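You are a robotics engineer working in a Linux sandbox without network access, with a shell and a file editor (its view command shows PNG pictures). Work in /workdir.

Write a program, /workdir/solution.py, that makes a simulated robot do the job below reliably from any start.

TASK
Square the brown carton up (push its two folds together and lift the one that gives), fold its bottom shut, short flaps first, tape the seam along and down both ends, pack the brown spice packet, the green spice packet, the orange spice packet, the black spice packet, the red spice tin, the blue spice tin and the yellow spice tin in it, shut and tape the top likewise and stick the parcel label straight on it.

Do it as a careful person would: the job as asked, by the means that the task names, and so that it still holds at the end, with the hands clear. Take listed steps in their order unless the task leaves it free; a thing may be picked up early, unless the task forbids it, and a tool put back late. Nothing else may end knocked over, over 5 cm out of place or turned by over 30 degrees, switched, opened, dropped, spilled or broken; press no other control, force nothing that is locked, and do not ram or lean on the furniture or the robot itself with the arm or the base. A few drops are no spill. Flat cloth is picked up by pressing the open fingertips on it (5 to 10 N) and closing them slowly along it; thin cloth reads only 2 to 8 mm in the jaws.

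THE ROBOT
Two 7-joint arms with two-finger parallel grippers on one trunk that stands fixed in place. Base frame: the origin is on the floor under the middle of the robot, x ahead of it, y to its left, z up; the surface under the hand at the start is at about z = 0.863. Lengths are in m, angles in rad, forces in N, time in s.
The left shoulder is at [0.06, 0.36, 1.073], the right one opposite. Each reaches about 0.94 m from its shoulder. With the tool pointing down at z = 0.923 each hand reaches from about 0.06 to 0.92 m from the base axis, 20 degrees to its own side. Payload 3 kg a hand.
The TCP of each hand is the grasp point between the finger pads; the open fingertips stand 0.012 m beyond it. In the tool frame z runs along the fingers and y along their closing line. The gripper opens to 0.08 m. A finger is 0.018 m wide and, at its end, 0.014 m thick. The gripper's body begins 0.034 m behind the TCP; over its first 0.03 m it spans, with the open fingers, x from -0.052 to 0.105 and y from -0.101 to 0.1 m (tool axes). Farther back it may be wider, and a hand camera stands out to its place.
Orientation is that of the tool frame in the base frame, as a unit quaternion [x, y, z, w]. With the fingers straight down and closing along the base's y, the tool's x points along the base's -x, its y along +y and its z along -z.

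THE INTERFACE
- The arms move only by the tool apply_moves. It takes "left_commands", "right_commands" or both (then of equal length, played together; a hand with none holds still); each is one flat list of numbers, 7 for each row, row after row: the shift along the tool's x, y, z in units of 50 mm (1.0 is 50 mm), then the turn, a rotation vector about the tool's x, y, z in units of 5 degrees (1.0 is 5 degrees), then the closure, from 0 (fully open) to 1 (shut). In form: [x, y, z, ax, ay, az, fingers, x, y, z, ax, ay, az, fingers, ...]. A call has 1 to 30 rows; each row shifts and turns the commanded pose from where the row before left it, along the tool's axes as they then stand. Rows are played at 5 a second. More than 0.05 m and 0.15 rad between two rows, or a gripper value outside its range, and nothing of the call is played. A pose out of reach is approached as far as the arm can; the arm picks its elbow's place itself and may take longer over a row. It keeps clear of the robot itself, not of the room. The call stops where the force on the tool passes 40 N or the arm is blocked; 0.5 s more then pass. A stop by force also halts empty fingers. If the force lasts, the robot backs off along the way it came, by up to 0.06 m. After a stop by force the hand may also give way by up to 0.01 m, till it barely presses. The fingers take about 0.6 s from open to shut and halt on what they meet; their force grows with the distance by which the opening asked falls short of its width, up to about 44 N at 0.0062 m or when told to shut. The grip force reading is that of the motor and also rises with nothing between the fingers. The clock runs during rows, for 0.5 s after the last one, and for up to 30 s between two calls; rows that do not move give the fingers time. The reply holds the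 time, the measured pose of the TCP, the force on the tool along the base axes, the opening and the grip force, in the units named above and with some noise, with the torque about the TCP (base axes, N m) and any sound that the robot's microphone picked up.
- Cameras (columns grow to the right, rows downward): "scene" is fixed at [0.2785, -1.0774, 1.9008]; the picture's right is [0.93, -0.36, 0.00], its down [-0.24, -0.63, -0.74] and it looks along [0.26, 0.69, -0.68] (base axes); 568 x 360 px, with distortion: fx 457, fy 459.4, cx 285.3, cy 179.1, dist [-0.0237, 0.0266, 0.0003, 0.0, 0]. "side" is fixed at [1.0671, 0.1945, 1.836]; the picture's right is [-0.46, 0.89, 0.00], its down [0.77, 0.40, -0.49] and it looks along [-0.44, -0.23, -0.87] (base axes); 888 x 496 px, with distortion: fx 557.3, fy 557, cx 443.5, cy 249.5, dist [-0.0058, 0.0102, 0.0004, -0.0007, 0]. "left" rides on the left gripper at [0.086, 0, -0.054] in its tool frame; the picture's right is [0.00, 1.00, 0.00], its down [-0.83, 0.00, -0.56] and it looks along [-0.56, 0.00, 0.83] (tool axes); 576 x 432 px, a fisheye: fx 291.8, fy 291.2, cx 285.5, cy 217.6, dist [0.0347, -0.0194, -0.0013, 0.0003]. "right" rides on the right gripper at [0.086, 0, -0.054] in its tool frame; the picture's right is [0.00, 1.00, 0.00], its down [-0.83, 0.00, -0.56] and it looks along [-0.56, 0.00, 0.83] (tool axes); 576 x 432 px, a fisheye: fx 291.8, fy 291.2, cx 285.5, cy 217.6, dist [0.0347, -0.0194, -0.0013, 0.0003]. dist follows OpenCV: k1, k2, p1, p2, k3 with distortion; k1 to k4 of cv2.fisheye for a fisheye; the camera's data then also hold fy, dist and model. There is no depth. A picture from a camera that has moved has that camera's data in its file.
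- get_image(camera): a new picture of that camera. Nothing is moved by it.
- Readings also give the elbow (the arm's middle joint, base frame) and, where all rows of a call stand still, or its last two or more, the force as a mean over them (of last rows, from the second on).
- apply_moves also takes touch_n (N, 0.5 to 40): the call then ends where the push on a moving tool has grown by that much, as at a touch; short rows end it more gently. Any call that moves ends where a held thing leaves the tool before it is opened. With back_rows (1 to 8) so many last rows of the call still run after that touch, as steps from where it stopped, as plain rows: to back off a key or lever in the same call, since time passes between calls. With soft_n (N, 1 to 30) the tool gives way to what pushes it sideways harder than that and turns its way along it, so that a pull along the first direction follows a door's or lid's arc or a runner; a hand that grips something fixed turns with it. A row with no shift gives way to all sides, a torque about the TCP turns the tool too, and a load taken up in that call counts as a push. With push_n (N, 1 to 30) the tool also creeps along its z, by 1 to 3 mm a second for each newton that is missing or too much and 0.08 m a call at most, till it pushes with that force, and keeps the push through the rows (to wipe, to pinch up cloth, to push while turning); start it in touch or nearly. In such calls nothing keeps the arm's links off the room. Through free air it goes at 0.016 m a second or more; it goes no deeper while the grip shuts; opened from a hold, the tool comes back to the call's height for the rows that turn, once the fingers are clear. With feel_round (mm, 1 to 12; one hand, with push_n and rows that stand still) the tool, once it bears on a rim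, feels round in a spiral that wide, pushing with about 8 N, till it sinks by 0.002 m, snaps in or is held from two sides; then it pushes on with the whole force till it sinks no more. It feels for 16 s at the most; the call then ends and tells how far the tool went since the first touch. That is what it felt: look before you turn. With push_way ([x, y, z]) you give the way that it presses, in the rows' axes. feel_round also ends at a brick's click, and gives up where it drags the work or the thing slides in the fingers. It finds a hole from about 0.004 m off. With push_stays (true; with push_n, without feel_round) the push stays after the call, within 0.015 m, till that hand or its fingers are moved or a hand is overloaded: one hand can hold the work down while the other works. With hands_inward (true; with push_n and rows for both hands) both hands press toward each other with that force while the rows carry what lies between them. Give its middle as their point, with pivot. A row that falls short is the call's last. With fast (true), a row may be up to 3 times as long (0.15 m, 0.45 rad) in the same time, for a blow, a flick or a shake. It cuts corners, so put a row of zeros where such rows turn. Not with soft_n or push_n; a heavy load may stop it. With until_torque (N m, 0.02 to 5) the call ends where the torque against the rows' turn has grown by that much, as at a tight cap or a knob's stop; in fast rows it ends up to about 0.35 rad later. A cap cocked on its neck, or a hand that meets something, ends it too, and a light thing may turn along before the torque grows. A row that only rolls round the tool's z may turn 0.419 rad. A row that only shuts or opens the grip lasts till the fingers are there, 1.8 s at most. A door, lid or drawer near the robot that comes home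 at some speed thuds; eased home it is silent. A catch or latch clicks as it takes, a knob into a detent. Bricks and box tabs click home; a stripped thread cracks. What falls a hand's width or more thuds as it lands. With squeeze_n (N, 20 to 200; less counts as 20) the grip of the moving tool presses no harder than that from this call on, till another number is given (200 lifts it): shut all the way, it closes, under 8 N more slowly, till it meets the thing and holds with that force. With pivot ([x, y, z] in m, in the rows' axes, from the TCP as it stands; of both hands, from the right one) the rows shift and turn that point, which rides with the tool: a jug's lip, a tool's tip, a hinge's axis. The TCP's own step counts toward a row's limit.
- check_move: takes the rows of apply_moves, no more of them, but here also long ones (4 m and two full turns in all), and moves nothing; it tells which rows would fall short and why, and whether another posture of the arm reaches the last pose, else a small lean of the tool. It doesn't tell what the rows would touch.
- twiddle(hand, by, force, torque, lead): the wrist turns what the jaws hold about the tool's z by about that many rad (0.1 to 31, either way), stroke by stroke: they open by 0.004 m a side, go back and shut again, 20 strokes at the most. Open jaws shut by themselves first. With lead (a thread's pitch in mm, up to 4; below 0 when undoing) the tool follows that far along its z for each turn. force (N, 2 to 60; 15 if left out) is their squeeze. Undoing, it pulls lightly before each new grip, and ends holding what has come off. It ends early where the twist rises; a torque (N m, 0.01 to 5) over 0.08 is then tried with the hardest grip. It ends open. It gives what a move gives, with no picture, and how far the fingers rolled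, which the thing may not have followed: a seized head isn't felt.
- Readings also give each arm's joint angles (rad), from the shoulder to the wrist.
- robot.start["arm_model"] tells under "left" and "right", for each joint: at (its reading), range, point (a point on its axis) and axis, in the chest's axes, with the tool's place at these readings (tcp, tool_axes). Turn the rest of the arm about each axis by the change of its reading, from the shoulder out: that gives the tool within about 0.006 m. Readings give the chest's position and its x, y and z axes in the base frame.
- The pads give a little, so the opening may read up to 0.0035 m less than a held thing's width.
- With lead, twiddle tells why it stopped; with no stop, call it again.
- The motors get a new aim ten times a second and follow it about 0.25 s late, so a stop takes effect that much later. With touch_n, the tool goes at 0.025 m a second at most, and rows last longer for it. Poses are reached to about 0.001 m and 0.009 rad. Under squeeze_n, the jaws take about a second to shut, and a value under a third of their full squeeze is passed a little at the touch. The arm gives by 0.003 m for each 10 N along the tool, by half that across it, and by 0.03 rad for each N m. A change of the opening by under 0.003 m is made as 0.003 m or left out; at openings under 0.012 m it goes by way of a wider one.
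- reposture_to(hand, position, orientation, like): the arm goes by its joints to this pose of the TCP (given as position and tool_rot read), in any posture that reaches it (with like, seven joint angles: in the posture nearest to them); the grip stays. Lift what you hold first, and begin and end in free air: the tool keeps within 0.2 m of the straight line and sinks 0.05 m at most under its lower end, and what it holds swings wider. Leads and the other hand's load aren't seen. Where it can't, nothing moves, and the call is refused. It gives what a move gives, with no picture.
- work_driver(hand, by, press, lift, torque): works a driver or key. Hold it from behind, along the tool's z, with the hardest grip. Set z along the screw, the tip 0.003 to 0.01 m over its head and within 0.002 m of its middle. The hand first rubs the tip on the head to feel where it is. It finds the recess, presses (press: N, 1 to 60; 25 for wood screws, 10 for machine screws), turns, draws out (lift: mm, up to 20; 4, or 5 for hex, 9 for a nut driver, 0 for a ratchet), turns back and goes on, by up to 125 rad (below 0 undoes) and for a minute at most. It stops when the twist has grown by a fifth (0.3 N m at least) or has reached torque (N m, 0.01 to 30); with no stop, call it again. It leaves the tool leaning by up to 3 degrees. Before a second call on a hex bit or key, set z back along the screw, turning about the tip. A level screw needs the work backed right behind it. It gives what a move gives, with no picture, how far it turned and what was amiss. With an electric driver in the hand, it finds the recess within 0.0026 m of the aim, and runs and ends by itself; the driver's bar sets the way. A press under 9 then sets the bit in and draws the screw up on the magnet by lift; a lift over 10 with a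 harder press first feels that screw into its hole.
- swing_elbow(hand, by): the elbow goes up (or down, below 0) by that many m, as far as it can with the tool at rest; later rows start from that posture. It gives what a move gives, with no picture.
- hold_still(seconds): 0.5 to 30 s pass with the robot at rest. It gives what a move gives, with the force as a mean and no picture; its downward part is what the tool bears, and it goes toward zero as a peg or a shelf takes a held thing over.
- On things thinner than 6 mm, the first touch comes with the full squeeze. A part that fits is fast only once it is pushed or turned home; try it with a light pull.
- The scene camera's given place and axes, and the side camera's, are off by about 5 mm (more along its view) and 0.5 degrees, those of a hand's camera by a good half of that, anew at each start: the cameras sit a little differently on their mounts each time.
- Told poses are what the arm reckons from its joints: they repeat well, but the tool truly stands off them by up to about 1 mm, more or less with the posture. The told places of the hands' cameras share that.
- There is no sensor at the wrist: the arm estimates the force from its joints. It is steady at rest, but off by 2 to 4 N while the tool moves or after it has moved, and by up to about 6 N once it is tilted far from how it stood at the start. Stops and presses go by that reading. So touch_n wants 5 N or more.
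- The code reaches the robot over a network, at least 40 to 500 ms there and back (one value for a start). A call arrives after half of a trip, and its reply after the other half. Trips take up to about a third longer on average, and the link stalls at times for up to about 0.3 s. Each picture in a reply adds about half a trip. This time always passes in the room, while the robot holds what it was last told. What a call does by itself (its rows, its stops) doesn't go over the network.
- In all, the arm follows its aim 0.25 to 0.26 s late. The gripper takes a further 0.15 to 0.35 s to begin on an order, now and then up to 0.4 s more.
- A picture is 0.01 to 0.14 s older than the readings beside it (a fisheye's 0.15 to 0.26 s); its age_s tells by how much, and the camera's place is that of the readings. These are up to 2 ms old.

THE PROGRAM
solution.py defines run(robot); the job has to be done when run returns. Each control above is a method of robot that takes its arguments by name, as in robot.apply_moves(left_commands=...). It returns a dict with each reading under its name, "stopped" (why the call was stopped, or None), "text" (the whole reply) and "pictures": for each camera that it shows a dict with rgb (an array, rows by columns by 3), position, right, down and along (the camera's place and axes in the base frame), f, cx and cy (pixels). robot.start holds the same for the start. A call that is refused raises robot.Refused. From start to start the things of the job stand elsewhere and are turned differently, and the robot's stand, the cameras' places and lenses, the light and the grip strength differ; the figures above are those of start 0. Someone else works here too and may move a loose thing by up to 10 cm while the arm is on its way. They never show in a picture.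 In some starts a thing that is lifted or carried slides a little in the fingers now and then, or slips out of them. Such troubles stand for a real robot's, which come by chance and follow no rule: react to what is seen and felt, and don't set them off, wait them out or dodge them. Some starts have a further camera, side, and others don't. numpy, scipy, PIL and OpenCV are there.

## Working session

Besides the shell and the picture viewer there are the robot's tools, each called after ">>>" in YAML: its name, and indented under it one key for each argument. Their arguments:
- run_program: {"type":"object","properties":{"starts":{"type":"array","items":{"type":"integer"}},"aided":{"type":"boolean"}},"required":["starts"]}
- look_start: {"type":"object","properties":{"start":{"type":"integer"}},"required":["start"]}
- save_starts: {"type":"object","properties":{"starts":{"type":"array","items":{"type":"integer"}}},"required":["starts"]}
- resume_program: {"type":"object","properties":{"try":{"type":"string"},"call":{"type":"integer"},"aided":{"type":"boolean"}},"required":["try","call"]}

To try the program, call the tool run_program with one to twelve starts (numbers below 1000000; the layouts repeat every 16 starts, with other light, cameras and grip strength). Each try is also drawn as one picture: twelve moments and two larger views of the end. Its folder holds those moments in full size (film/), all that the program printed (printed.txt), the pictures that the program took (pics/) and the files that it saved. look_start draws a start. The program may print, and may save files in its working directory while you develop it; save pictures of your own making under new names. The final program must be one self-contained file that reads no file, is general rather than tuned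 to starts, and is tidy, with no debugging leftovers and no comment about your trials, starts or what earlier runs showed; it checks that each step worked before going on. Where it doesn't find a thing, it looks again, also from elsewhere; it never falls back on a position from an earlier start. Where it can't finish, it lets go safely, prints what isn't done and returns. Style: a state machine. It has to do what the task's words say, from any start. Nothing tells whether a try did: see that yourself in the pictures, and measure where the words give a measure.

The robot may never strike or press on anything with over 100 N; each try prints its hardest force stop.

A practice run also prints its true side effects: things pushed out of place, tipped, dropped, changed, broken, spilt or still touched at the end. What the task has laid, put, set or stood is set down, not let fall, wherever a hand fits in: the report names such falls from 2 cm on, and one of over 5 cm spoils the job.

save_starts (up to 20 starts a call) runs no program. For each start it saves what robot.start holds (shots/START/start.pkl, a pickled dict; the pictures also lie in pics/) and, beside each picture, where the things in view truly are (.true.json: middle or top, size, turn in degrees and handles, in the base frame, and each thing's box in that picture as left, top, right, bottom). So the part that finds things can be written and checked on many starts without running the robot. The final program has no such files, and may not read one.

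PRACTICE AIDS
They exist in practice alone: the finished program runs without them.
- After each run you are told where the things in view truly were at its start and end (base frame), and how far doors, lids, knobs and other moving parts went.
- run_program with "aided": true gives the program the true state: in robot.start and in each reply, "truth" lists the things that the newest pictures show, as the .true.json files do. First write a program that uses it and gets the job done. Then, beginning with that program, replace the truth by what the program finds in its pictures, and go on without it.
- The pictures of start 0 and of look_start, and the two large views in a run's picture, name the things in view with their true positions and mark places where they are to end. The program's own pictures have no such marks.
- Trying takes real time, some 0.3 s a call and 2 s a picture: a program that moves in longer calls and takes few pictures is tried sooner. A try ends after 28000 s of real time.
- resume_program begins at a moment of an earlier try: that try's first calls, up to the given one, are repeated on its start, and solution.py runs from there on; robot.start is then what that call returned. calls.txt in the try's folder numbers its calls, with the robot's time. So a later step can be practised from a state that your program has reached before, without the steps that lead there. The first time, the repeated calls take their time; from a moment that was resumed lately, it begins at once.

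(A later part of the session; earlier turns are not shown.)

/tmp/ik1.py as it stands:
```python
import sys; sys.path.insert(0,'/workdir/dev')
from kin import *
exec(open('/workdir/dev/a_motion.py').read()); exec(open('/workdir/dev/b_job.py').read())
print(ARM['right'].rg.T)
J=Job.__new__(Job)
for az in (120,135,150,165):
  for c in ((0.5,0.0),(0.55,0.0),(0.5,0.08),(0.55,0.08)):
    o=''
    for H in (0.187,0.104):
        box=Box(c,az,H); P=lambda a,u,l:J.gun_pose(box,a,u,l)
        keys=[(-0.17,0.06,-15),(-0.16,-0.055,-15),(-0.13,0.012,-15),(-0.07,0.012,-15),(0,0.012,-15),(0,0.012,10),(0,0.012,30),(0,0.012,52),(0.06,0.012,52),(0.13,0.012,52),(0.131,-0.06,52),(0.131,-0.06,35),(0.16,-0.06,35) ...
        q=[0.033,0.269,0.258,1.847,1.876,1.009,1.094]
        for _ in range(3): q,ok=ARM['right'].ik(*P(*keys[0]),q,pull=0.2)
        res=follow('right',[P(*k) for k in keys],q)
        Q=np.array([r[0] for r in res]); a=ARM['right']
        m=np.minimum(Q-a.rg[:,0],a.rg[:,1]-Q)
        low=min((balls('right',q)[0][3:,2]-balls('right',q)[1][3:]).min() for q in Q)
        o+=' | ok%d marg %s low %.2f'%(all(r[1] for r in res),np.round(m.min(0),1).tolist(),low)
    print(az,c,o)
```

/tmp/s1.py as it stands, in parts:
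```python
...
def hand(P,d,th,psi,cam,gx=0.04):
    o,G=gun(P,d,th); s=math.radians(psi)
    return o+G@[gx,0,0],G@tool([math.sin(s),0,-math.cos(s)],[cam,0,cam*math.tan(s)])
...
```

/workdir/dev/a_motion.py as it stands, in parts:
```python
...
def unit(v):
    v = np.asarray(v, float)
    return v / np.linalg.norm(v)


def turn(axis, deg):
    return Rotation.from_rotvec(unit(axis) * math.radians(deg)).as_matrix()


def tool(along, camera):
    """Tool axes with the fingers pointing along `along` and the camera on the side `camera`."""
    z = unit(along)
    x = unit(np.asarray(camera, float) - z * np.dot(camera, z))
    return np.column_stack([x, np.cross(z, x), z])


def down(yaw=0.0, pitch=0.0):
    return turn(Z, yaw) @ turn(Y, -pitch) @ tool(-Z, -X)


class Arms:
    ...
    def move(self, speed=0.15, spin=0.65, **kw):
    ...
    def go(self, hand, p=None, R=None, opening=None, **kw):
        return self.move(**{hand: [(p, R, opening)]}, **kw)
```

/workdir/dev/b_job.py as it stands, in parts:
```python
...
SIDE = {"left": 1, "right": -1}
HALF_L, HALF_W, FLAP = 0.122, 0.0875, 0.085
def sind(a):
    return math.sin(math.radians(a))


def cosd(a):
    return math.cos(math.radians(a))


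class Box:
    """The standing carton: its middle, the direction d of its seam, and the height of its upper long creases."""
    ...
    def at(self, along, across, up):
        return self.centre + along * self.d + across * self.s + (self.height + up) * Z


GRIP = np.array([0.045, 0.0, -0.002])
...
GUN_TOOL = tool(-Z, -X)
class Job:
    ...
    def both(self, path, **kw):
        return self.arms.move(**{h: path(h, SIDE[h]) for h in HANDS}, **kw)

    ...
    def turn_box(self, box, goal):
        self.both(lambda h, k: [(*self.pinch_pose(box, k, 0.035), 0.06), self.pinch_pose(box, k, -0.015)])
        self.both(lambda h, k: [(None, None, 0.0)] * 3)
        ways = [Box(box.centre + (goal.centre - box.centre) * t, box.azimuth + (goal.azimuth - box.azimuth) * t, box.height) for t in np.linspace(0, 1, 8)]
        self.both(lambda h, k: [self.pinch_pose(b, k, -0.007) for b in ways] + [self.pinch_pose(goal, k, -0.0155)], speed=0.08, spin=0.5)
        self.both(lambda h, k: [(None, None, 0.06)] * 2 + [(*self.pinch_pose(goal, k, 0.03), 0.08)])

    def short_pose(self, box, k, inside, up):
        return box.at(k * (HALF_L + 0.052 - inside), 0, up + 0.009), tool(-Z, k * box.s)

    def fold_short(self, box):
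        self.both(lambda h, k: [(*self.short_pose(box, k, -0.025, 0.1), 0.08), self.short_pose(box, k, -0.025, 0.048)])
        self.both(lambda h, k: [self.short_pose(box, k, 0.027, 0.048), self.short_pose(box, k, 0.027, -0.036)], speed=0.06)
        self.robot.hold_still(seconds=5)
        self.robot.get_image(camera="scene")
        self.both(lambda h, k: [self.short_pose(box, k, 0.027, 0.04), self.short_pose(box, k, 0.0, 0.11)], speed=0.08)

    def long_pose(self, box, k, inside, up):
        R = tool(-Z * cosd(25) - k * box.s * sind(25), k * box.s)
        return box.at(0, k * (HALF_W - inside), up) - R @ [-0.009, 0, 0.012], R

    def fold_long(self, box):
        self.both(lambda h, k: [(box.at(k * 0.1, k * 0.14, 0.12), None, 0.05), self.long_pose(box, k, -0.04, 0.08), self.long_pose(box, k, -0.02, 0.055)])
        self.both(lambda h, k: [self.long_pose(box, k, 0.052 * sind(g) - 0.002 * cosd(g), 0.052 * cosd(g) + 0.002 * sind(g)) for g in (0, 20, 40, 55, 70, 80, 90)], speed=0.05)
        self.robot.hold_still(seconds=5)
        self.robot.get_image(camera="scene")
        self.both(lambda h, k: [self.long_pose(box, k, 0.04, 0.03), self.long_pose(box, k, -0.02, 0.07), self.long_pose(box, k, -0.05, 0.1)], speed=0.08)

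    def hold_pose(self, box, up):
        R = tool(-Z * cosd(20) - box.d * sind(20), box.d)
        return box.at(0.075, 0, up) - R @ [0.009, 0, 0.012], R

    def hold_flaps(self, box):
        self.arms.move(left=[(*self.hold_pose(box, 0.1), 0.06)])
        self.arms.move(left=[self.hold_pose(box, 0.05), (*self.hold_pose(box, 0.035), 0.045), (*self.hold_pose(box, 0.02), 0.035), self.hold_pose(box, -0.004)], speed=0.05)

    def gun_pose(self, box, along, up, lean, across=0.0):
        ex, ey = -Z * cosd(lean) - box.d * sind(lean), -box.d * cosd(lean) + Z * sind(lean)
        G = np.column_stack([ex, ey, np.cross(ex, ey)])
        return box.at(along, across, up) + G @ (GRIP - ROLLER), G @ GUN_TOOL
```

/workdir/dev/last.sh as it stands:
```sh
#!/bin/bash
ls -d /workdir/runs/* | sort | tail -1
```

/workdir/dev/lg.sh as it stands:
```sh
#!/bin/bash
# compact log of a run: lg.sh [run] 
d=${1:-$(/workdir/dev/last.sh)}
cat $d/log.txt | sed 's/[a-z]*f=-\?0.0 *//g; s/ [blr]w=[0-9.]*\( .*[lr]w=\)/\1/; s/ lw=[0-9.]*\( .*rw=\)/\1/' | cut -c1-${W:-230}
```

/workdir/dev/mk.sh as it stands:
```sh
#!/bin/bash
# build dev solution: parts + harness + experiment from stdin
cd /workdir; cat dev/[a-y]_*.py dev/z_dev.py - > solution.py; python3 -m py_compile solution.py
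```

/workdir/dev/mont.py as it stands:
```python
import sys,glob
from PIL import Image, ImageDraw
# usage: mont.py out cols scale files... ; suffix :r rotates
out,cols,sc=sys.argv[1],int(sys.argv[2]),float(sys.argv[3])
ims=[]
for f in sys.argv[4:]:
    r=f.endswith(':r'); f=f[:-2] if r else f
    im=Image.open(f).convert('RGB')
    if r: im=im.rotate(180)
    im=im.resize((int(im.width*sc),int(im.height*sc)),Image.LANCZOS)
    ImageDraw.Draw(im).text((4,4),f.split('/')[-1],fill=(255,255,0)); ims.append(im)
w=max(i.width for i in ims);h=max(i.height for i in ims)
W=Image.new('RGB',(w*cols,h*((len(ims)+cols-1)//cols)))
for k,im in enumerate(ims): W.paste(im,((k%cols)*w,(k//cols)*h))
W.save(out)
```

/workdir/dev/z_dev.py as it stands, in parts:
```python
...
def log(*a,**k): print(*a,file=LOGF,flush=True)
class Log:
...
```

```bash
cd /workdir; sed -i 's/for az in (120,135,150,165)/for az in (165,172,180,190)/; s/((0.5,0.0),(0.55,0.0),(0.5,0.08),(0.55,0.08))/((0.52,0.0),(0.56,0.0),(0.52,0.06),(0.56,0.06),(0.52,0.12),(0.56,0.12))/' /tmp/ik1.py; python3 /tmp/ik1.py
```

```text
[[-2.86234 -1.72788 -2.86234  0.10472 -2.86234 -0.57596 -3.64774]
 [ 2.86234  1.72788  2.86234  3.03687  2.86234  3.12414  2.07694]]
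165 (0.52, 0.0)  | ok1 marg [2.4, 0.9, 2.1, 0.2, 0.1, 1.3, 0.6] low 1.01 | ok1 marg [2.3, 1.1, 2.2, 0.2, 0.0, 1.4, 0.7] low 0.96
165 (0.56, 0.0)  | ok1 marg [2.5, 1.0, 2.2, 0.3, 0.2, 1.4, 0.5] low 1.01 | ok1 marg [2.4, 1.1, 2.2, 0.2, 0.1, 1.5, 0.7] low 0.96
165 (0.52, 0.06)  | ok1 marg [2.6, 1.1, 1.9, 0.4, 0.0, 1.3, 0.6] low 1.01 | ok0 marg [2.4, 1.1, 2.0, 0.4, 0.0, 1.4, 0.7] low 0.95
165 (0.56, 0.06)  | ok1 marg [2.6, 1.1, 2.0, 0.5, 0.1, 1.3, 0.5] low 1.01 | ok1 marg [2.6, 1.0, 2.1, 0.4, 0.1, 1.4, 0.7] low 0.96
165 (0.52, 0.12)  | ok0 marg [2.7, 1.2, 1.7, 0.6, 0.0, 1.2, 0.5] low 1.01 | ok0 marg [2.7, 1.1, 1.8, 0.5, 0.0, 1.3, 0.7] low 0.95
165 (0.56, 0.12)  | ok1 marg [2.6, 1.0, 1.9, 0.7, 0.0, 1.2, 0.4] low 1.01 | ok0 marg [2.6, 0.9, 2.0, 0.6, 0.0, 1.3, 0.6] low 0.96
172 (0.52, 0.0)  | ok1 marg [2.3, 0.9, 2.3, 0.1, 0.4, 1.5, 0.5] low 1.01 | ok1 marg [2.3, 1.0, 2.3, 0.1, 0.3, 1.6, 0.7] low 0.96
172 (0.56, 0.0)  | ok1 marg [2.4, 1.0, 2.4, 0.2, 0.5, 1.5, 0.4] low 1.01 | ok1 marg [2.4, 1.0, 2.3, 0.2, 0.4, 1.6, 0.6] low 0.96
172 (0.52, 0.06)  | ok1 marg [2.4, 1.0, 2.2, 0.3, 0.2, 1.4, 0.5] low 1.01 | ok1 marg [2.4, 1.0, 2.2, 0.3, 0.2, 1.5, 0.6] low 0.96
172 (0.56, 0.06)  | ok1 marg [2.4, 1.0, 2.3, 0.4, 0.3, 1.4, 0.4] low 1.01 | ok1 marg [2.5, 0.9, 2.2, 0.3, 0.3, 1.6, 0.5] low 0.96
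172 (0.52, 0.12)  | ok1 marg [2.5, 1.1, 2.0, 0.5, 0.2, 1.3, 0.4] low 1.01 | ok1 marg [2.5, 1.0, 2.0, 0.4, 0.1, 1.4, 0.6] low 0.96
172 (0.56, 0.12)  | ok1 marg [2.5, 0.8, 2.2, 0.5, 0.3, 1.3, 0.3] low 1.01 | ok1 marg [2.6, 0.8, 2.1, 0.5, 0.2, 1.5, 0.5] low 0.96
180 (0.52, 0.0)  | ok1 marg [2.3, 0.8, 2.5, 0.1, 0.6, 1.6, 0.4] low 1.01 | ok1 marg [2.3, 1.0, 2.4, 0.0, 0.6, 1.8, 0.6] low 0.96
180 (0.56, 0.0)  | ok1 marg [2.5, 0.9, 2.5, 0.1, 0.7, 1.8, 0.3] low 1.01 | ok1 marg [2.5, 0.8, 2.4, 0.1, 0.7, 1.8, 0.5] low 0.96
180 (0.52, 0.06)  | ok1 marg [2.3, 1.0, 2.4, 0.2, 0.5, 1.6, 0.4] low 1.01 | ok1 marg [2.4, 0.9, 2.3, 0.2, 0.4, 1.7, 0.5] low 0.96
180 (0.56, 0.06)  | ok0 marg [1.7, 0.5, 0.6, 0.4, 0.6, 0.8, 0.0] low 1.01 | ok1 marg [2.5, 0.8, 2.3, 0.3, 0.5, 1.7, 0.4] low 0.96
180 (0.52, 0.12)  | ok1 marg [2.3, 0.9, 2.3, 0.4, 0.4, 1.5, 0.3] low 1.01 | ok1 marg [2.4, 0.8, 2.2, 0.3, 0.3, 1.6, 0.5] low 0.96
180 (0.56, 0.12)  | ok0 marg [0.0, 0.0, 0.0, 0.0, 0.0, 0.0, 0.0] low 0.70 | ok0 marg [0.0, 0.0, 0.0, 0.0, 0.0, 0.0, 0.0] low 0.70
190 (0.52, 0.0)  | ok1 marg [2.6, 0.8, 2.6, 0.0, 1.0, 1.6, 0.3] low 1.01 | ok1 marg [2.6, 0.8, 2.5, 0.0, 1.0, 1.6, 0.5] low 0.96
190 (0.56, 0.0)  | ok0 marg [0.0, 0.0, 0.0, 0.0, 0.0, 0.0, 0.0] low 0.70 | ok0 marg [0.0, 0.0, 0.0, 0.0, 0.0, 0.0, 0.0] low 0.70
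190 (0.52, 0.06)  | ok0 marg [1.6, 0.4, 0.5, 0.3, 1.1, 0.8, 0.0] low 1.01 | ok1 marg [2.5, 0.7, 2.4, 0.1, 0.8, 1.7, 0.4] low 0.96
190 (0.56, 0.06)  | ok0 marg [0.0, 0.0, 0.0, 0.0, 0.0, 0.0, 0.0] low 0.70 | ok0 marg [1.7, 0.2, 0.9, 0.1, 1.3, 0.7, 0.1] low 0.96
190 (0.52, 0.12)  | ok0 marg [1.8, 0.4, 0.6, 0.1, 0.9, 0.8, 0.0] low 1.01 | ok0 marg [0.0, 0.0, 0.0, 0.0, 0.0, 0.0, 0.0] low 0.70
190 (0.56, 0.12)  | ok0 marg [2.1, 0.3, 1.2, 0.1, 0.0, 0.0, 0.0] low 1.01 | ok0 marg [2.1, 0.0, 1.0, 0.1, 1.9, 0.3, 0.1] low 0.96
```

```bash
cd /workdir; for r in 007 008 010 012 018; do echo "== $r"; sed -n '/^def run/,$p' runs/${r}_start12/solution.py; done; head -3 runs/018_start12/log.txt | cut -c1-250
```

```text
== 007
def run(robot):
    r=Log(robot); a=Arms(r); T=0.863
    c=r.truth['brown carton']; yaw=c['yaw']; e=turn(Z,yaw)@X; f=np.cross(Z,e)
    C=np.array(c['centre']); C[2]=T
    Lf=C-0.12*e; Rf=C+0.29*e
    RL=tool(-Z,-e); RR=turn(f,-6)@tool(-Z,e)
    a.move(left=[(Lf-0.02*e+0.15*Z,RL,0.05),(Lf-0.02*e+0.05*Z,RL)],right=[(Rf+0.02*e+0.15*Z,RR,0.05),(Rf+0.02*e+0.05*Z,RR)])
    a.move(left=[(Lf-0.02*e+0.0135*Z,RL)],right=[(Rf+0.02*e+0.015*Z,RR)],speed=0.05)
    r.get_image(camera='scene')
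    pl=Lf-0.002*e+0.0135*Z; pr=Rf+0.002*e+0.015*Z
    a.move(left=[(pl,RL)],right=[(pr,RR)],speed=0.02)
    for j in (0.003,0.006,0.009):
        a.move(left=[(pl+j*Z,RL)],right=[(pr+j*Z,RR)],speed=0.01)
    a.move(left=[(pl+0.009*Z,RL)],right=[(pr+0.02*Z,RR)],speed=0.02)
    a.move(left=[(pl+0.004*Z,RL)],right=[(pr+0.04*Z,RR)],speed=0.02)
    a.move(left=[(pl+0.002*Z,RL)],right=[(pr+0.06*Z,RR)],speed=0.02)
    def at(th):
        t=math.radians(th); return pl+(0.009+0.2395+0.171*math.cos(t)+0.0035*math.sin(t)+0.009)*e+(0.171*math.sin(t)-0.006)*Z
    a.move(left=[(pl+0.002*Z,RL)],right=[(at(28),RR)],speed=0.03)
    for th in (35,45,55,62):
        a.move(left=[(pl+0.002*Z,turn(f,-min(17,max(0,th-40)))@RL)],right=[(at(th),RR)],speed=0.04)
    r.get_image(camera='scene'); r.get_image(camera='left'); r.get_image(camera='right')
    for th in (55,45,35,25):
        a.move(right=[(at(th),RR)],speed=0.04)
    r.hold_still(seconds=10)
    r.get_image(camera='scene')
== 008
def run(robot):
    r=Log(robot); a=Arms(r); T=0.863
    c=r.truth['brown carton']; yaw=c['yaw']; e=turn(Z,yaw)@X; f=np.cross(Z,e)
    C=np.array(c['centre']); C[2]=T
    B=C+0.1195*e+0.0035*Z
    RL=tool(-Z,-e); RR=tool(-Z,e)
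    def at(ph):
        tau=float(np.interp(ph,[0,45,60,100,130,150],[0,0,10,36,56,70])); h=float(np.interp(ph,[0,55,65,100,130,150],[0.003,0.003,0.012,0.07,0.115,0.14]))
        g=math.asin(h/0.2395); w=math.radians(ph)-g; t=math.radians(tau)
        A=B+0.2395*(-math.cos(g)*e+math.sin(g)*Z); Cc=B+0.171*(math.cos(w)*e+math.sin(w)*Z)
        pl=A-0.012*(math.cos(t)*e+math.sin(t)*Z); pl[2]=max(pl[2],T+0.0145+0.009*math.sin(t))
        return (pl,turn(f,-tau)@RL),(Cc+0.012*e-0.002*Z,RR)
    def path(p0,p1):
        P=[at(x) for x in np.linspace(p0,p1,int(abs(p1-p0)/2.5)+1)[1:]]
        a.move(left=[p[0] for p in P],right=[p[1] for p in P],speed=0.06); log('   phi',p1)
    seq=[62,70,80,90,100,90,80,70,60,50,40,70,100,115,130,120,110,100,90,80,70]
    for p0,p1 in zip(seq,seq[1:]):
        path(p0,p1)
        if p1 in (100,130): r.get_image(camera='scene')
    r.hold_still(seconds=20)
    r.get_image(camera='scene')
== 010
def run(robot):
    r=Log(robot); a=Arms(r); T=0.863
    r.get_image(camera='right')
    for k in range(3): a.go('right',a.aim['right'][0]+0.01*Z,speed=0.02)
    a.go('right',a.aim['right'][0]+0.06*Z,speed=0.05)
    for k in range(3): r.hold_still(seconds=10)
    r.get_image(camera='scene')
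== 012
def run(robot):
    r=Log(robot); a=Arms(r); T=0.863
    C=np.array([0.591,0.0,T]); e=turn(Z,-101)@X; b=np.cross(e,Z); ph=math.radians(76.2)
    w=e*math.cos(ph)+Z*math.sin(ph)
    pit=45
    d=-b*math.cos(math.radians(pit))-Z*math.sin(math.radians(pit))
    R=tool(d,Z)
    PL=C-0.1215*e+0.0035*Z+0.12*w+(0.1355-0.010)*b
    PR=PL+0.243*e
    J=lambda: log(a.last['left_joint angles'],a.last['right_joint angles'])
    a.go('left',a.aim['left'][0]+0.2*Z-0.02*e)
    a.move(left=[(PL+0.02*b+0.22*Z-0.05*e,tool(-Z,-e),0.08)],right=[(PR+0.02*b+0.22*Z+0.05*e,tool(-Z,e),0.08)])
    a.move(left=[(PL+0.02*b+0.22*Z-0.03*e,tool(-Z,-b))],right=[(PR+0.02*b+0.22*Z+0.03*e,tool(-Z,-b))])
    a.move(left=[(PL+0.04*b+0.10*Z,R)],right=[(PR+0.04*b+0.10*Z,R)])
    J()
    a.move(left=[(PL+0.035*b+0.02*Z,R)],right=[(PR+0.035*b+0.02*Z,R)])
    J()
    r.get_image(camera='scene');r.get_image(camera='left')
    a.move(left=[(PL,R)],right=[(PR,R)],speed=0.08)
    J()
    # square while closing
    sh=-0.12*math.cos(ph)*e+0.12*(1-math.sin(ph))*Z
    a.move(left=[(PL,R,0.02),(PL+sh,R,0.008),(PL+sh,R,0.0),(PL+sh,R,0.0)],right=[(PR,R,0.02),(PR+sh,R,0.008),(PR+sh,R,0.0),(PR+sh,R,0.0)],speed=0.05)
    a.move(left=[(None,None)]*4,right=[(None,None)]*4)
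    r.get_image(camera='scene');r.get_image(camera='left')
    M=C+0.089*Z
    rel={h:(a.aim[h][0]-M,a.aim[h][1]) for h in HANDS}
    M2=np.array([0.50,-0.03,T+0.1355+0.01])
    def at(m,Q): return {h:(m+Q@rel[h][0],Q@rel[h][1]) for h in HANDS}
    steps=[at(M+0.03*Z,np.eye(3))]
    for k in range(1,10):
        t=k/9; ang=90*t
        z=T+0.1355*math.sin(math.radians(ang))+0.089*math.cos(math.radians(ang))+0.025
        m=M+(M2-M)*t; m[2]=z
        steps.append(at(m,turn(Z,11*t)@turn(e,-ang)))
    for s in (steps[:1],steps[1:4],steps[4:7],steps[7:]):
        a.move(**{h:[q[h] for q in s] for h in HANDS},speed=0.08,spin=0.4)
        J()
        r.get_image(camera='scene')
    a.move(**{h:[(a.aim[h][0]-0.022*Z,None)] for h in HANDS},speed=0.03)
    r.get_image(camera='scene');r.get_image(camera='left')
    for t in r.truth.values():
        if 'carton' in t['name']: log({k:v for k,v in t.items() if k not in('box','moves','shut_open')})
== 018
def run(robot):
    r=Log(robot); j=Job(r); a=j.arms
    J=lambda: log(a.last['left_joint angles'],a.last['right_joint angles'])
    b0=Box((0.5,-0.03),90,0.187); b=Box((0.51,0.02),160,0.187)
    j.both(lambda h,k:[(None,None,0.06)]*2+[(a.aim[h][0]+0.03*Z+0.02*X,None),(b0.at(k*0.16,0,0.125),tool(-Z,X))])
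    j.both(lambda h,k:[(None,tool(-Z,X if k>0 else -Y)),(None,tool(-Z,k*X))])
    j.turn_box(b0,b); J(); r.get_image(camera='scene')
    j.fold_short(b); J(); r.get_image(camera='scene')
    j.fold_long(b); J(); r.get_image(camera='scene')
    a.go('right',[0.5,-0.25,1.15],down(0),0.08)
    j.hold_flaps(b); J(); r.get_image(camera='scene'); r.get_image(camera='left'); r.get_image(camera='right')
    for t in r.now:
        log({k:v for k,v in t.items() if k not in('box','moves','shut_open','size')}) if 'spice' not in t['name'] else 0
#1  t141 L(0.5000,0.1303,1.1736) F(-0.2,-1.7,-1.1) o0.0605 R(0.5002,-0.1884,1.1748) F(-1.0,1.2,-0.6) o0.0602 C(0.414,-0.030,0.999) y-90 t90 bbf=0.1 fbf=1.0 lbf=0.3 lw=89.6 rbf=-0.3 rw=89.6  
#2  t147 L(0.5004,0.1303,1.1738) F(-0.1,-1.9,-1.3) o0.0605 R(0.5004,-0.1886,1.1748) F(-1.9,1.6,0.5) o0.0602 C(0.414,-0.030,0.999) y-90 t90 bbf=0.1 fbf=1.0 lbf=0.3 lw=89.6 rbf=-0.3 rw=89.6  
#3  t148 L(0.5001,0.0918,1.1150) F(-1.2,-0.7,-1.4) o0.0605 R(0.4997,-0.1510,1.1161) F(-1.3,1.1,0.1) o0.0602 C(0.414,-0.030,0.999) y-90 t90 bbf=0.1 fbf=1.0 lbf=0.3 lw=89.6 rbf=-0.3 rw=89.6  
```

```bash
cd /workdir; python3 - <<'E'
s=open('dev/a_motion.py').read()
s+='''
    def sweep(self, poses, keys, speed=0.15, spin=0.65, **kw):
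        """Moves through `keys`; `poses` turns the numbers of a key, or any blend of two, into a pose for each hand."""
        keys = np.array(keys, float).reshape(len(keys), -1)
        steps = [poses(*keys[0])]
        for a, b in zip(keys, keys[1:]):
            fine = [poses(*(a + (b - a) * t)) for t in np.linspace(0, 1, 9)]
            seconds = max(max(np.linalg.norm(u[h][0] - v[h][0]) / speed, Rotation.from_matrix(u[h][1].T @ v[h][1]).magnitude() / spin) for u, v in zip(fine, fine[1:]) for h in u) * 8
            n = max(1, math.ceil(seconds * 5.05))
            steps += [poses(*(a + (b - a) * i / n)) for i in range(1, n + 1)]
        return self.move(speed, spin, **{h: [s[h] for s in steps] for h in steps[0]}, **kw)

    def press(self, hand, way, newtons, rows=8):
        """Pushes along `way` (base axes) and keeps that push until the hand is next moved."""
        way = self.aim[hand][1].T @ unit(way)
        return self.move(**{hand: [(None, None)] * rows}, push_n=newtons, push_way=[float(x) for x in way], push_stays=True)
'''
open('dev/a_motion.py','w').write(s)
s=open('dev/b_job.py').read()
s=s.replace('''        self.robot.get_image(camera="scene")\n''','')
s=s.replace("self.hold_pose(box, -0.004)], speed=0.05)","self.hold_pose(box, 0.004)], speed=0.05)\n        self.arms.press('left', -Z, 14)")
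open('dev/b_job.py','w').write(s)
s=open('dev/z_dev.py').read()
s+='''
def joints(A): log('   J',A.last['left_joint angles'],A.last['right_joint angles'])
def dump(r):
    for t in r.now:
        if 'spice' not in t['name']: log('  ',{k:v for k,v in t.items() if k not in('box','moves','shut_open','size','handles','axis')})
'''
open('dev/z_dev.py','w').write(s)
E
dev/mk.sh <<'E'
def run(robot):
    r=Log(robot); j=Job(r); a=j.arms
    b0=Box((0.5,-0.03),90,0.187); b=Box((0.55,0.06),172,0.187)
    j.both(lambda h,k:[(None,None,0.06)]*2+[(a.aim[h][0]+0.03*Z+0.02*X,None),(b0.at(k*0.16,0,0.125),tool(-Z,X))])
    j.both(lambda h,k:[(None,tool(-Z,X if k>0 else -Y)),(None,tool(-Z,k*X))])
    j.turn_box(b0,b); joints(a); r.get_image(camera='scene')
    j.fold_short(b); joints(a); r.get_image(camera='scene')
    j.fold_long(b); joints(a); r.get_image(camera='scene')
    a.go('right',[0.5,-0.25,1.15],down(0),0.08)
    j.hold_flaps(b); joints(a); r.get_image(camera='scene'); r.get_image(camera='left')
    dump(r)
    G=turn(Z,-3.3); o=np.array([0.465,-0.3454,0.892])
    g=o+G@GRIP; R=G@GUN_TOOL
    a.move(right=[(g+[0,0,0.08],R,0.05),(g,R)])
    a.move(right=[(None,None,0.0)]*4)
    a.move(right=[(g+[0,0,0.03],R),(g+[0,0,0.25],R)],speed=0.1)
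    r.hold_still(seconds=1)
E
```

```text
(no output)
```

>>> resume_program:
  try: "runs/012_start12"
  call: 74
  aided: true

```text
start 12: the program ran to its end; ended at 203 s after 27 calls; force stops 1, the hardest at 48 N; side effects: parcel back bottom is still touched; parcel front bottom is still touched; parcel gun is still touched; parcel left bottom is still touched; picture: runs/023_start12/film.png
truly, at the start (base frame, m): brown carton middle [0.602, 0.064, 0.865], turned -101.0 degrees; spice packet middle [0.744, 0.444, 0.882], turned 120.0 degrees; brown carton inside top [0.558, 0.072, 0.951], turned -101.0 degrees; spice packet middle [0.47, 0.273, 0.882], turned -100.0 degrees; spice packet middle [0.468, 0.425, 0.882], turned 10.0 degrees; spice packet middle [0.712, 0.275, 0.882], turned -146.0 degrees; spice tin middle [0.392, 0.135, 0.882], turned -170.0 degrees; spice tin middle [0.362, 0.234, 0.882], turned -122.0 degrees; spice tin middle [0.604, 0.298, 0.882], turned -111.0 degrees; parcel label middle [0.671, -0.505, 0.938], turned -93.0 degrees; brown carton back top flap middle [0.663, -0.12, 0.875], turned to 0.0 degrees (shut 90.0, open 0.0); brown carton back wall middle [0.571, -0.103, 0.875], turned to 178.0 degrees (shut 90.0, open 0.0); brown carton right top flap middle [0.653, -0.154, 0.868], turned to -0.0 degrees (shut 90.0, open 0.0); brown carton front top flap middle [0.694, 0.047, 0.865], turned to 0.0 degrees (shut 90.0, open 0.0); brown carton back bottom flap middle [0.479, -0.086, 0.875], turned to 0.0 degrees (shut 90.0, open 0.0); brown carton left top flap middle [0.697, 0.082, 0.872], turned to 0.0 degrees (shut 90.0, open 0.0)
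truly, at the end (base frame, m): brown carton middle [0.534, -0.026, 0.999], turned -9.0 degrees; spice packet middle [0.744, 0.444, 0.882], turned 120.0 degrees; brown carton inside top [0.547, 0.06, 1.044], turned -9.0 degrees; spice packet middle [0.47, 0.273, 0.882], turned -100.0 degrees; spice packet middle [0.468, 0.425, 0.882], turned 10.0 degrees; spice packet middle [0.712, 0.275, 0.882], turned -146.0 degrees; spice tin middle [0.392, 0.135, 0.882], turned -170.0 degrees; spice tin middle [0.362, 0.234, 0.882], turned -122.0 degrees; spice tin middle [0.604, 0.298, 0.882], turned -111.0 degrees; parcel label middle [0.671, -0.505, 0.938], turned -93.0 degrees; brown carton left bottom flap middle [0.43, 0.078, 1.089], turned to -1.0 degrees (shut 90.0, open 0.0); red tape gun middle [0.563, -0.333, 1.142], turned -3.0 degrees; brown carton front bottom flap middle [0.541, 0.017, 1.05], turned to 90.3 degrees (shut 90.0, open 0.0); brown carton left wall middle [0.43, 0.078, 0.999], turned to 87.7 degrees (shut 90.0, open 0.0); brown carton back bottom flap middle [0.561, 0.102, 1.05], turned to 90.0 degrees (shut 90.0, open 0.0); brown carton back wall middle [0.567, 0.145, 0.999], turned to 92.3 degrees (shut 90.0, open 0.0)
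truly, parts that move: brown carton back top flap turns from 90 (shut) to 0 (open) degrees: 0 at the start, 0 to 0 on the way, 0 at the end; brown carton back wall turns from 90 (shut) to 0 (open) degrees: 178 at the start, 92.3 to 178 on the way, 92.3 at the end; brown carton right top flap turns from 90 (shut) to 0 (open) degrees: -0 at the start, -0 to -0 on the way, -0 at the end; brown carton front top flap turns from 90 (shut) to 0 (open) degrees: 0 at the start, 0 to 0 on the way, 0 at the end; brown carton back bottom flap turns from 90 (shut) to 0 (open) degrees: 0 at the start, 0 to 90 on the way, 90 at the end; brown carton left top flap turns from 90 (shut) to 0 (open) degrees: 0 at the start, 0 to 0 on the way, 0 at the end; brown carton right bottom flap turns from 90 (shut) to 0 (open) degrees: -0.5 at the start, -7.4 to 1.8 on the way, -1.5 at the end; brown carton left bottom flap turns from 90 (shut) to 0 (open) degrees: 1 at the start, -7 to 1 on the way, -1 at the end
```

```bash
cd /workdir; W=260 dev/lg.sh; d=$(dev/last.sh); python3 dev/mont.py v/a.png 3 1 $(ls $d/pics/*scene.png | tail -4) $(ls $d/pics/*left.png | tail -1):r; tail -1 $d/calls.txt
```

```text
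#1  t141 L(0.5008,0.1310,1.1737) F(-0.4,-1.9,-0.9) o0.0605 R(0.5003,-0.1883,1.1755) F(-1.1,1.0,-0.3) o0.0602 C(0.414,-0.030,0.999) y-89 t90 bbf=0.1 fbf=1.0 lbf=0.3 rbf=-0.3 rw=89.4  
#2  t146 L(0.5009,0.1309,1.1737) F(-0.2,-2.0,-1.1) o0.0605 R(0.5004,-0.1884,1.1751) F(-2.8,1.5,-0.6) o0.0602 C(0.414,-0.030,0.999) y-89 t90 bbf=0.1 fbf=1.0 lbf=0.3 rbf=-0.3 rw=89.4  
#3  t148 L(0.5000,0.0918,1.1152) F(-1.4,-0.6,-1.1) o0.0605 R(0.5002,-0.1507,1.1157) F(-0.5,1.3,-1.0) o0.0602 C(0.414,-0.030,0.999) y-89 t90 bbf=0.1 fbf=1.0 lbf=0.3 rbf=-0.3 rw=89.4  
#4  t150 L(0.5001,0.0922,1.1153) F(-1.3,0.2,-1.4) o0.0032 R(0.5002,-0.1509,1.1157) F(-0.3,1.0,-1.1) o0.0032 C(0.413,-0.029,0.999) y-89 t90 bbf=0.1 fbf=1.0 lbf=0.4 rbf=-0.1 rw=89.4  
#5  t155 L(0.4296,0.0774,1.1155) F(-1.2,-1.2,0.1) o0.0032 R(0.6703,0.0449,1.1155) F(0.2,0.3,-1.7) o0.0032 C(0.538,-0.025,1.000) y-7 t90 bbf=0.1 fbf=1.0 lbf=0.2 rbf=0.2 rw=88.7  
#6  t157 L(0.4296,0.0773,1.1600) F(-0.8,-0.5,-0.1) o0.0794 R(0.6703,0.0447,1.1608) F(-1.4,1.0,-1.8) o0.0801 C(0.538,-0.025,0.999) y-7 t90 bbf=0.1 fbf=1.0 lbf=0.2 rbf=0.2 rw=88.6  
   J [0.051, -0.351, 0.529, 2.159, 0.18, 1.295, -1.213] [0.375, 0.724, 0.426, 0.815, -0.281, 1.644, -0.745]
#7 img scene C(0.538,-0.025,0.999) y-7 t90 bbf=0.1 fbf=1.0 lbf=0.2 rbf=0.2 rw=88.6
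#8  t158 L(0.4043,0.0812,1.1595) F(-0.5,-2.0,-0.2) o0.0794 R(0.6866,0.0417,1.1596) F(-0.9,0.9,-0.3) o0.0801 C(0.538,-0.025,0.999) y-7 t90 bbf=0.1 fbf=1.0 lbf=0.2 rbf=0.2 rw=88.6  right hand out of reach, approached as far as the arm can: row 1 (row 1: the arm 
#9  t161 L(0.4084,0.0785,1.0970) F(-1.0,-0.9,3.2) o0.0794 R(0.6955,0.0378,1.0979) F(-0.8,-1.2,3.0) o0.0801 C(0.538,-0.026,0.999) y-7 t90 bbf=0.1 fbf=1.0 lbf=0.5 rbf=1.8 rw=88.4 STOP:stopped in row 9 (left hand): the force on the tool passed its limit at 48 N (
#10 hold_still t166 L(0.4084,0.0785,1.0970) F(-1.2,-0.5,3.5) o0.0794 R(0.6957,0.0379,1.0980) F(-1.5,-1.3,2.8) o0.0801 C(0.538,-0.026,0.999) y-7 t90 bbf=0.1 fbf=1.0 lbf=0.6 rbf=1.8 rw=88.4  
#11  t168 L(0.3886,0.0826,1.1406) F(-1.0,-1.8,-1.4) o0.0794 R(0.7063,0.0373,1.1268) F(-1.7,0.9,-0.1) o0.0801 C(0.535,-0.025,0.999) y-6 t90 bbf=0.1 fbf=1.0 lbf=-0.9 rbf=-0.5 rw=87.4  right hand out of reach, approached as far as the arm can: row 4 (row 4: the a
   J [0.115, -0.461, 0.503, 2.299, 0.234, 1.271, -1.213] [0.499, 0.918, 0.157, 0.522, -0.126, 1.705, -0.85]
#12 img scene C(0.535,-0.025,0.999) y-6 t90 bbf=0.1 fbf=1.0 lbf=-0.9 rbf=-0.5 rw=87.4
#13  t171 L(0.5666,0.1797,1.1121) F(-2.0,-3.8,-1.0) o0.0497 R(0.5329,-0.0590,1.1118) F(-0.7,0.4,-1.6) o0.0500 C(0.537,-0.028,0.999) y-8 t90 bbf=0.1 fbf=1.0 lbf=-1.0 lw=86.9 rbf=-1.3  
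#14  t174 L(0.5583,0.1121,1.0719) F(-3.5,4.4,24.3) o0.0497 R(0.5443,0.0100,1.0720) F(-1.4,-7.7,21.5) o0.0500 C(0.534,-0.024,0.999) y-8 t90 bbf=80.3 fbf=79.9 lbf=-6.9 lw=86.2 rbf=-7.2  
#15 hold_still t179 L(0.5583,0.1121,1.0714) F(-3.5,4.4,23.5) o0.0497 R(0.5445,0.0102,1.0714) F(-1.3,-6.5,20.7) o0.0500 C(0.534,-0.024,0.999) y-8 t90 bbf=81.4 fbf=80.9 lbf=-7.0 lw=86.3 rbf=-7.4  
#16  t182 L(0.5708,0.2093,1.1571) F(-0.9,-3.8,-1.1) o0.0497 R(0.5290,-0.0885,1.1565) F(0.3,0.4,-1.4) o0.0500 C(0.534,-0.025,0.999) y-8 t90 bbf=46.3 fbf=46.0 lbf=-1.5 lw=87.2 rbf=-1.5  
   J [0.016, -0.106, 0.124, 2.004, 0.466, 1.274, -1.716] [0.319, -0.194, 0.101, 2.149, 0.464, 0.991, -1.229]
#17 img scene C(0.534,-0.025,0.999) y-8 t90 bbf=46.3 fbf=46.0 lbf=-1.5 lw=87.2 rbf=-1.5
#18  t185 R(0.4997,-0.2487,1.1487) F(-2.0,1.2,-1.7) o0.0801 C(0.534,-0.025,0.999) y-8 t90 bbf=46.3 fbf=46.0 lbf=-1.5 lw=87.2 rbf=-1.5  
#19  t188 L(0.4802,0.0699,1.1635) F(-0.6,-1.7,-1.9) o0.0595 C(0.534,-0.025,0.999) y-8 t90 bbf=46.3 fbf=46.0 lbf=-1.5 lw=87.2 rbf=-1.5  
#20  t191 L(0.4807,0.0690,1.0732) F(-1.1,-2.0,9.8) o0.0339 C(0.534,-0.025,0.999) y-9 t90 bbf=84.4 fbf=84.2 lbf=-1.8 lw=87.5  
#21  t193 L(0.4808,0.0692,1.0692) F(-2.7,-1.9,11.6) o0.0336 C(0.534,-0.025,0.999) y-9 t90 bbf=87.5 fbf=87.4 lbf=-1.5 lw=87.6  
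   J [-0.272, -0.375, 0.894, 2.44, 0.206, 0.634, 0.349] [-0.002, -0.339, 0.22, 2.22, 0.075, 1.253, 0.182]
#22 img scene C(0.534,-0.025,0.999) y-9 t90 bbf=87.5 fbf=87.5 lbf=-1.5 lw=87.6
#23 img left C(0.534,-0.025,0.999) y-9 t90 bbf=87.5 fbf=87.5 lbf=-1.5 lw=87.6
   {'name': 'brown carton', 'centre': [0.534, -0.025, 0.999], 'yaw': -9.0, 'tilt': 90, 'foot_top_z': [0.949, 1.05]}
   {'name': 'brown carton inside', 'top': [0.547, 0.06, 1.044], 'yaw': -9.0}
   {'name': 'parcel label', 'centre': [0.671, -0.505, 0.938], 'yaw': -93.0, 'tilt': 0, 'foot_top_z': [0.937, 0.939]}
   {'name': 'brown carton left bottom flap', 'centre': [0.429, 0.079, 1.089], 'pivot': [0.43, 0.078, 1.046], 'now': -1.5}
   {'name': 'brown carton front bottom flap', 'centre': [0.541, 0.017, 1.052], 'pivot': [0.534, -0.025, 1.05], 'now': 87.5}
   {'name': 'brown carton left wall', 'centre': [0.43, 0.078, 0.999], 'pivot': [0.448, 0.161, 0.999], 'now': 87.6}
   {'name': 'brown carton back bottom flap', 'centre': [0.561, 0.102, 1.052], 'pivot': [0.567, 0.145, 1.05], 'now': 87.5}
   {'name': 'brown carton back wall', 'centre': [0.567, 0.145, 0.999], 'pivot': [0.686, 0.125, 0.999], 'now': 92.4}
   {'name': 'brown carton left top flap', 'centre': [0.43, 0.078, 0.91], 'pivot': [0.43, 0.078, 0.953], 'now': 0.0}
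#24  t196 R(0.5112,-0.3471,0.8896) F(-0.9,0.9,-1.5) o0.0500 C(0.534,-0.026,0.999) y-9 t90 bbf=89.4 fbf=89.4 lbf=-1.5 lw=87.6  
#25  t198 R(0.5107,-0.3473,0.8891) F(-1.1,1.2,-0.5) o0.0220 C(0.534,-0.026,0.999) y-9 t90 bbf=89.7 fbf=89.8 lbf=-1.3 lw=87.7  
#26  t201 R(0.5097,-0.3471,1.1385) F(-0.6,0.1,-5.4) o0.0220 C(0.534,-0.026,0.999) y-9 t90 bbf=89.9 fbf=90.2 lbf=-1.0 lw=87.7  
#27 hold_still t203 L(0.4810,0.0693,1.0662) F(1.3,-1.8,13.5) o0.0343 R(0.5099,-0.3473,1.1392) F(-1.3,1.1,-5.2) o0.0220 C(0.534,-0.026,0.999) y-9 t90 bbf=90.0 fbf=90.3 lbf=-1.0 lw=87.7  
101 202.6 s hold_still
```

View /workdir/v/a.png

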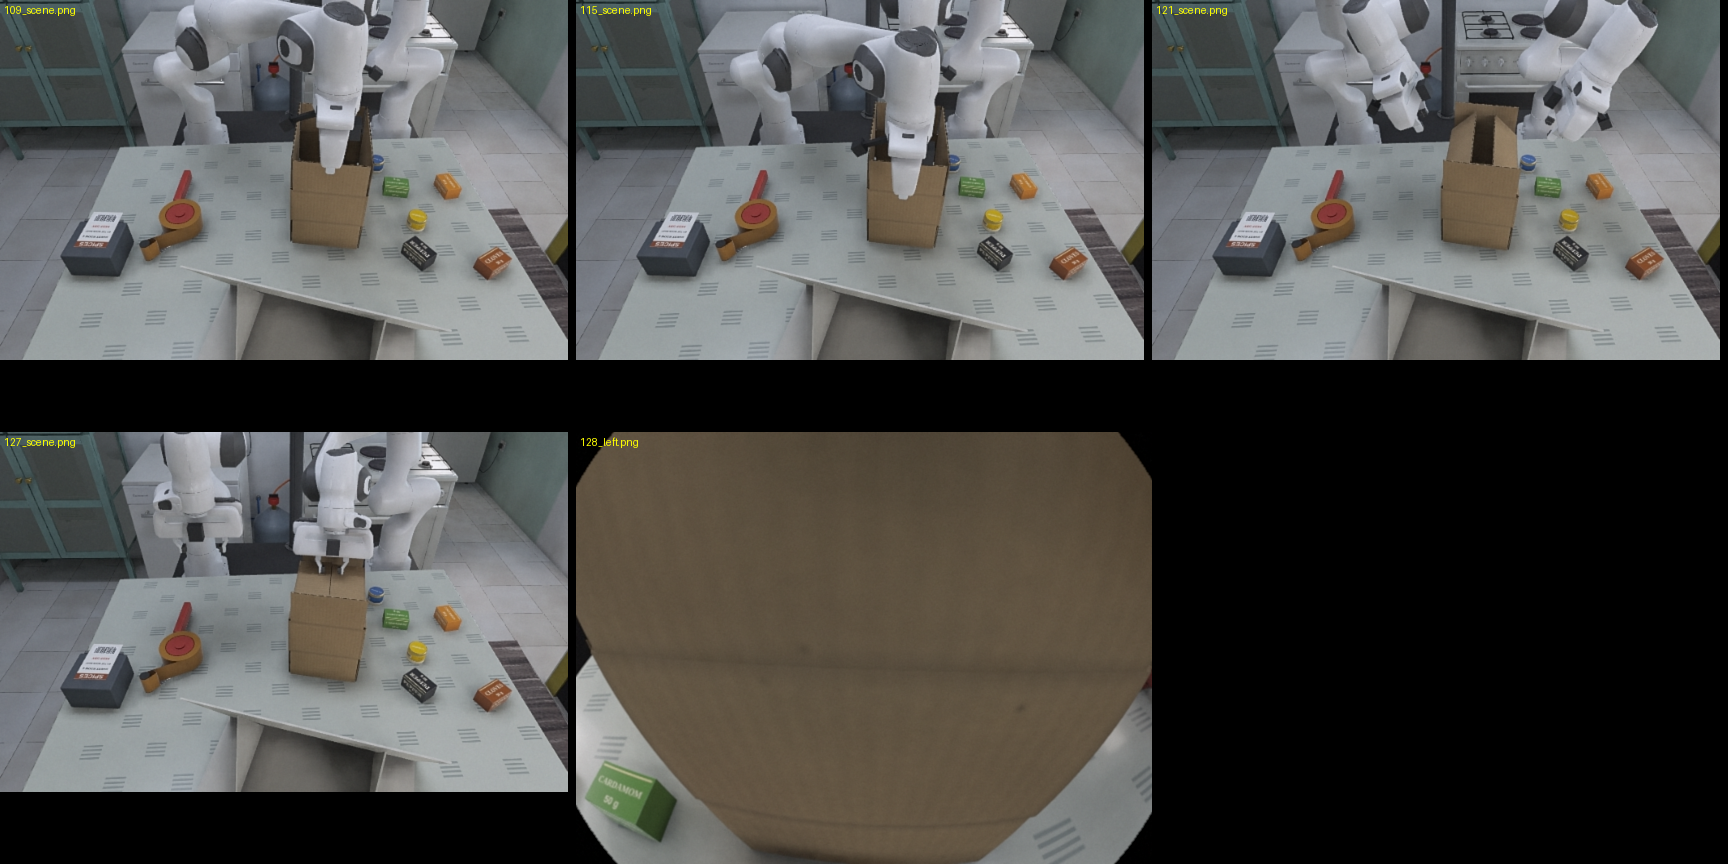

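```bash
cd /workdir
python3 - <<'E'
s=open('dev/b_job.py').read()
a=s.index('    def short_pose'); b=s.index('    def hold_pose')
s=s[:a]+'''    def short_pose(self, box, k, inside, up):
        """Open hand at one end, with its inner fingertip that far inside the wall and over the crease."""
        tilt = 0 if k > 0 else 14
        R = tool(-Z * cosd(tilt) + k * box.d * sind(tilt), k * box.s)
        inward = R[:, 1] * np.sign(R[:, 1] @ (-k * box.d))
        return box.at(k * (HALF_L - inside), k * 0.03, up - 0.0035) - 0.047 * inward - 0.012 * R[:, 2], R

    def fold_short(self, box):
        def poses(inside, up):
            return {h: (*self.short_pose(box, k, inside, up), 0.08) for h, k in SIDE.items()}
        self.arms.sweep(poses, [(-0.03, 0.1), (-0.03, 0.05)])
        self.arms.sweep(poses, [(-0.03, 0.05), (0.031, 0.05), (0.031, -0.013)], speed=0.06)
        self.robot.hold_still(seconds=4)
        self.arms.sweep(poses, [(0.031, -0.013), (0.031, 0.04), (0.01, 0.11)], speed=0.08)

    def long_pose(self, box, k, inside, up, along=0.0):
        R = tool(-Z * cosd(30) - k * box.s * sind(30), k * box.s)
        return box.at(along, k * (HALF_W - inside), up) - R @ [-0.009, 0, 0.012], R

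    def swing_long(self, box, hand, along):
        k = SIDE[hand]
        self.arms.sweep(lambda g: {hand: self.long_pose(box, k, 0.048 * sind(g) - 0.002 * cosd(g), 0.048 * cosd(g) + 0.002 * sind(g), along)}, [-15, 88], speed=0.05)

    def fold_long(self, box):
        def middle(up):
            return box.at(0, 0.045, up + 0.012), tool(-Z, box.s)
        self.arms.move(left=[middle(0.11), middle(0.05)], right=[(*self.long_pose(box, -1, -0.05, 0.1, -0.05), 0.05), self.long_pose(box, -1, -0.02, 0.05, -0.05)])
        self.arms.move(left=[middle(-0.004)], speed=0.05)
        self.robot.get_image(camera="scene")
        self.swing_long(box, "right", -0.05)
        self.robot.get_image(camera="scene")
        self.arms.move(left=[middle(0.1), (*self.long_pose(box, 1, -0.035, 0.11, 0.04), 0.05), self.long_pose(box, 1, -0.02, 0.05, 0.04)])
        self.swing_long(box, "left", 0.04)
        self.robot.hold_still(seconds=2)
        self.both(lambda h, k: [self.long_pose(box, k, i, u, 0.04 if k > 0 else -0.05) for i, u in ((0.036, 0.03), (-0.02, 0.07), (-0.05, 0.1))], speed=0.08)

'''+s[b:]
s=s.replace("(*self.hold_pose(box, 0.1), 0.06)","(*self.hold_pose(box, 0.1), 0.075)").replace("(*self.hold_pose(box, 0.035), 0.045), (*self.hold_pose(box, 0.02), 0.035), self.hold_pose(box, 0.004)","(*self.hold_pose(box, 0.035), 0.055), (*self.hold_pose(box, 0.02), 0.04), self.hold_pose(box, -0.002)")
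open('dev/b_job.py','w').write(s)
E
dev/mk.sh <<'E'
def run(robot):
    r=Log(robot); j=Job(r); a=j.arms
    b0=Box((0.5,-0.03),90,0.187); b=Box((0.53,0.03),170,0.187)
    j.both(lambda h,k:[(None,None,0.06)]*2+[(a.aim[h][0]+0.03*Z+0.02*X,None),(b0.at(k*0.16,0,0.125),tool(-Z,X))])
    j.both(lambda h,k:[(None,tool(-Z,X if k>0 else -Y)),(None,tool(-Z,k*X))])
    j.turn_box(b0,b); joints(a)
    j.fold_short(b); joints(a); r.get_image(camera='scene')
    j.fold_long(b); joints(a); r.get_image(camera='scene')
    a.go('right',[0.5,-0.25,1.15],down(0),0.08)
    j.hold_flaps(b); joints(a); r.get_image(camera='scene'); r.get_image(camera='left')
    dump(r)
    G=turn(Z,-3.3); o=np.array([0.465,-0.3454,0.892])
    g=o+G@GRIP; R=G@GUN_TOOL
    a.move(right=[(g+[0,0,0.08],R,0.05),(g,R)])
    a.move(right=[(None,None,0.0)]*4)
    a.move(right=[(g+[0,0,0.03],R),(g+[0,0,0.25],R)],speed=0.1)
    r.hold_still(seconds=1)
E
```

```text
(no output)
```

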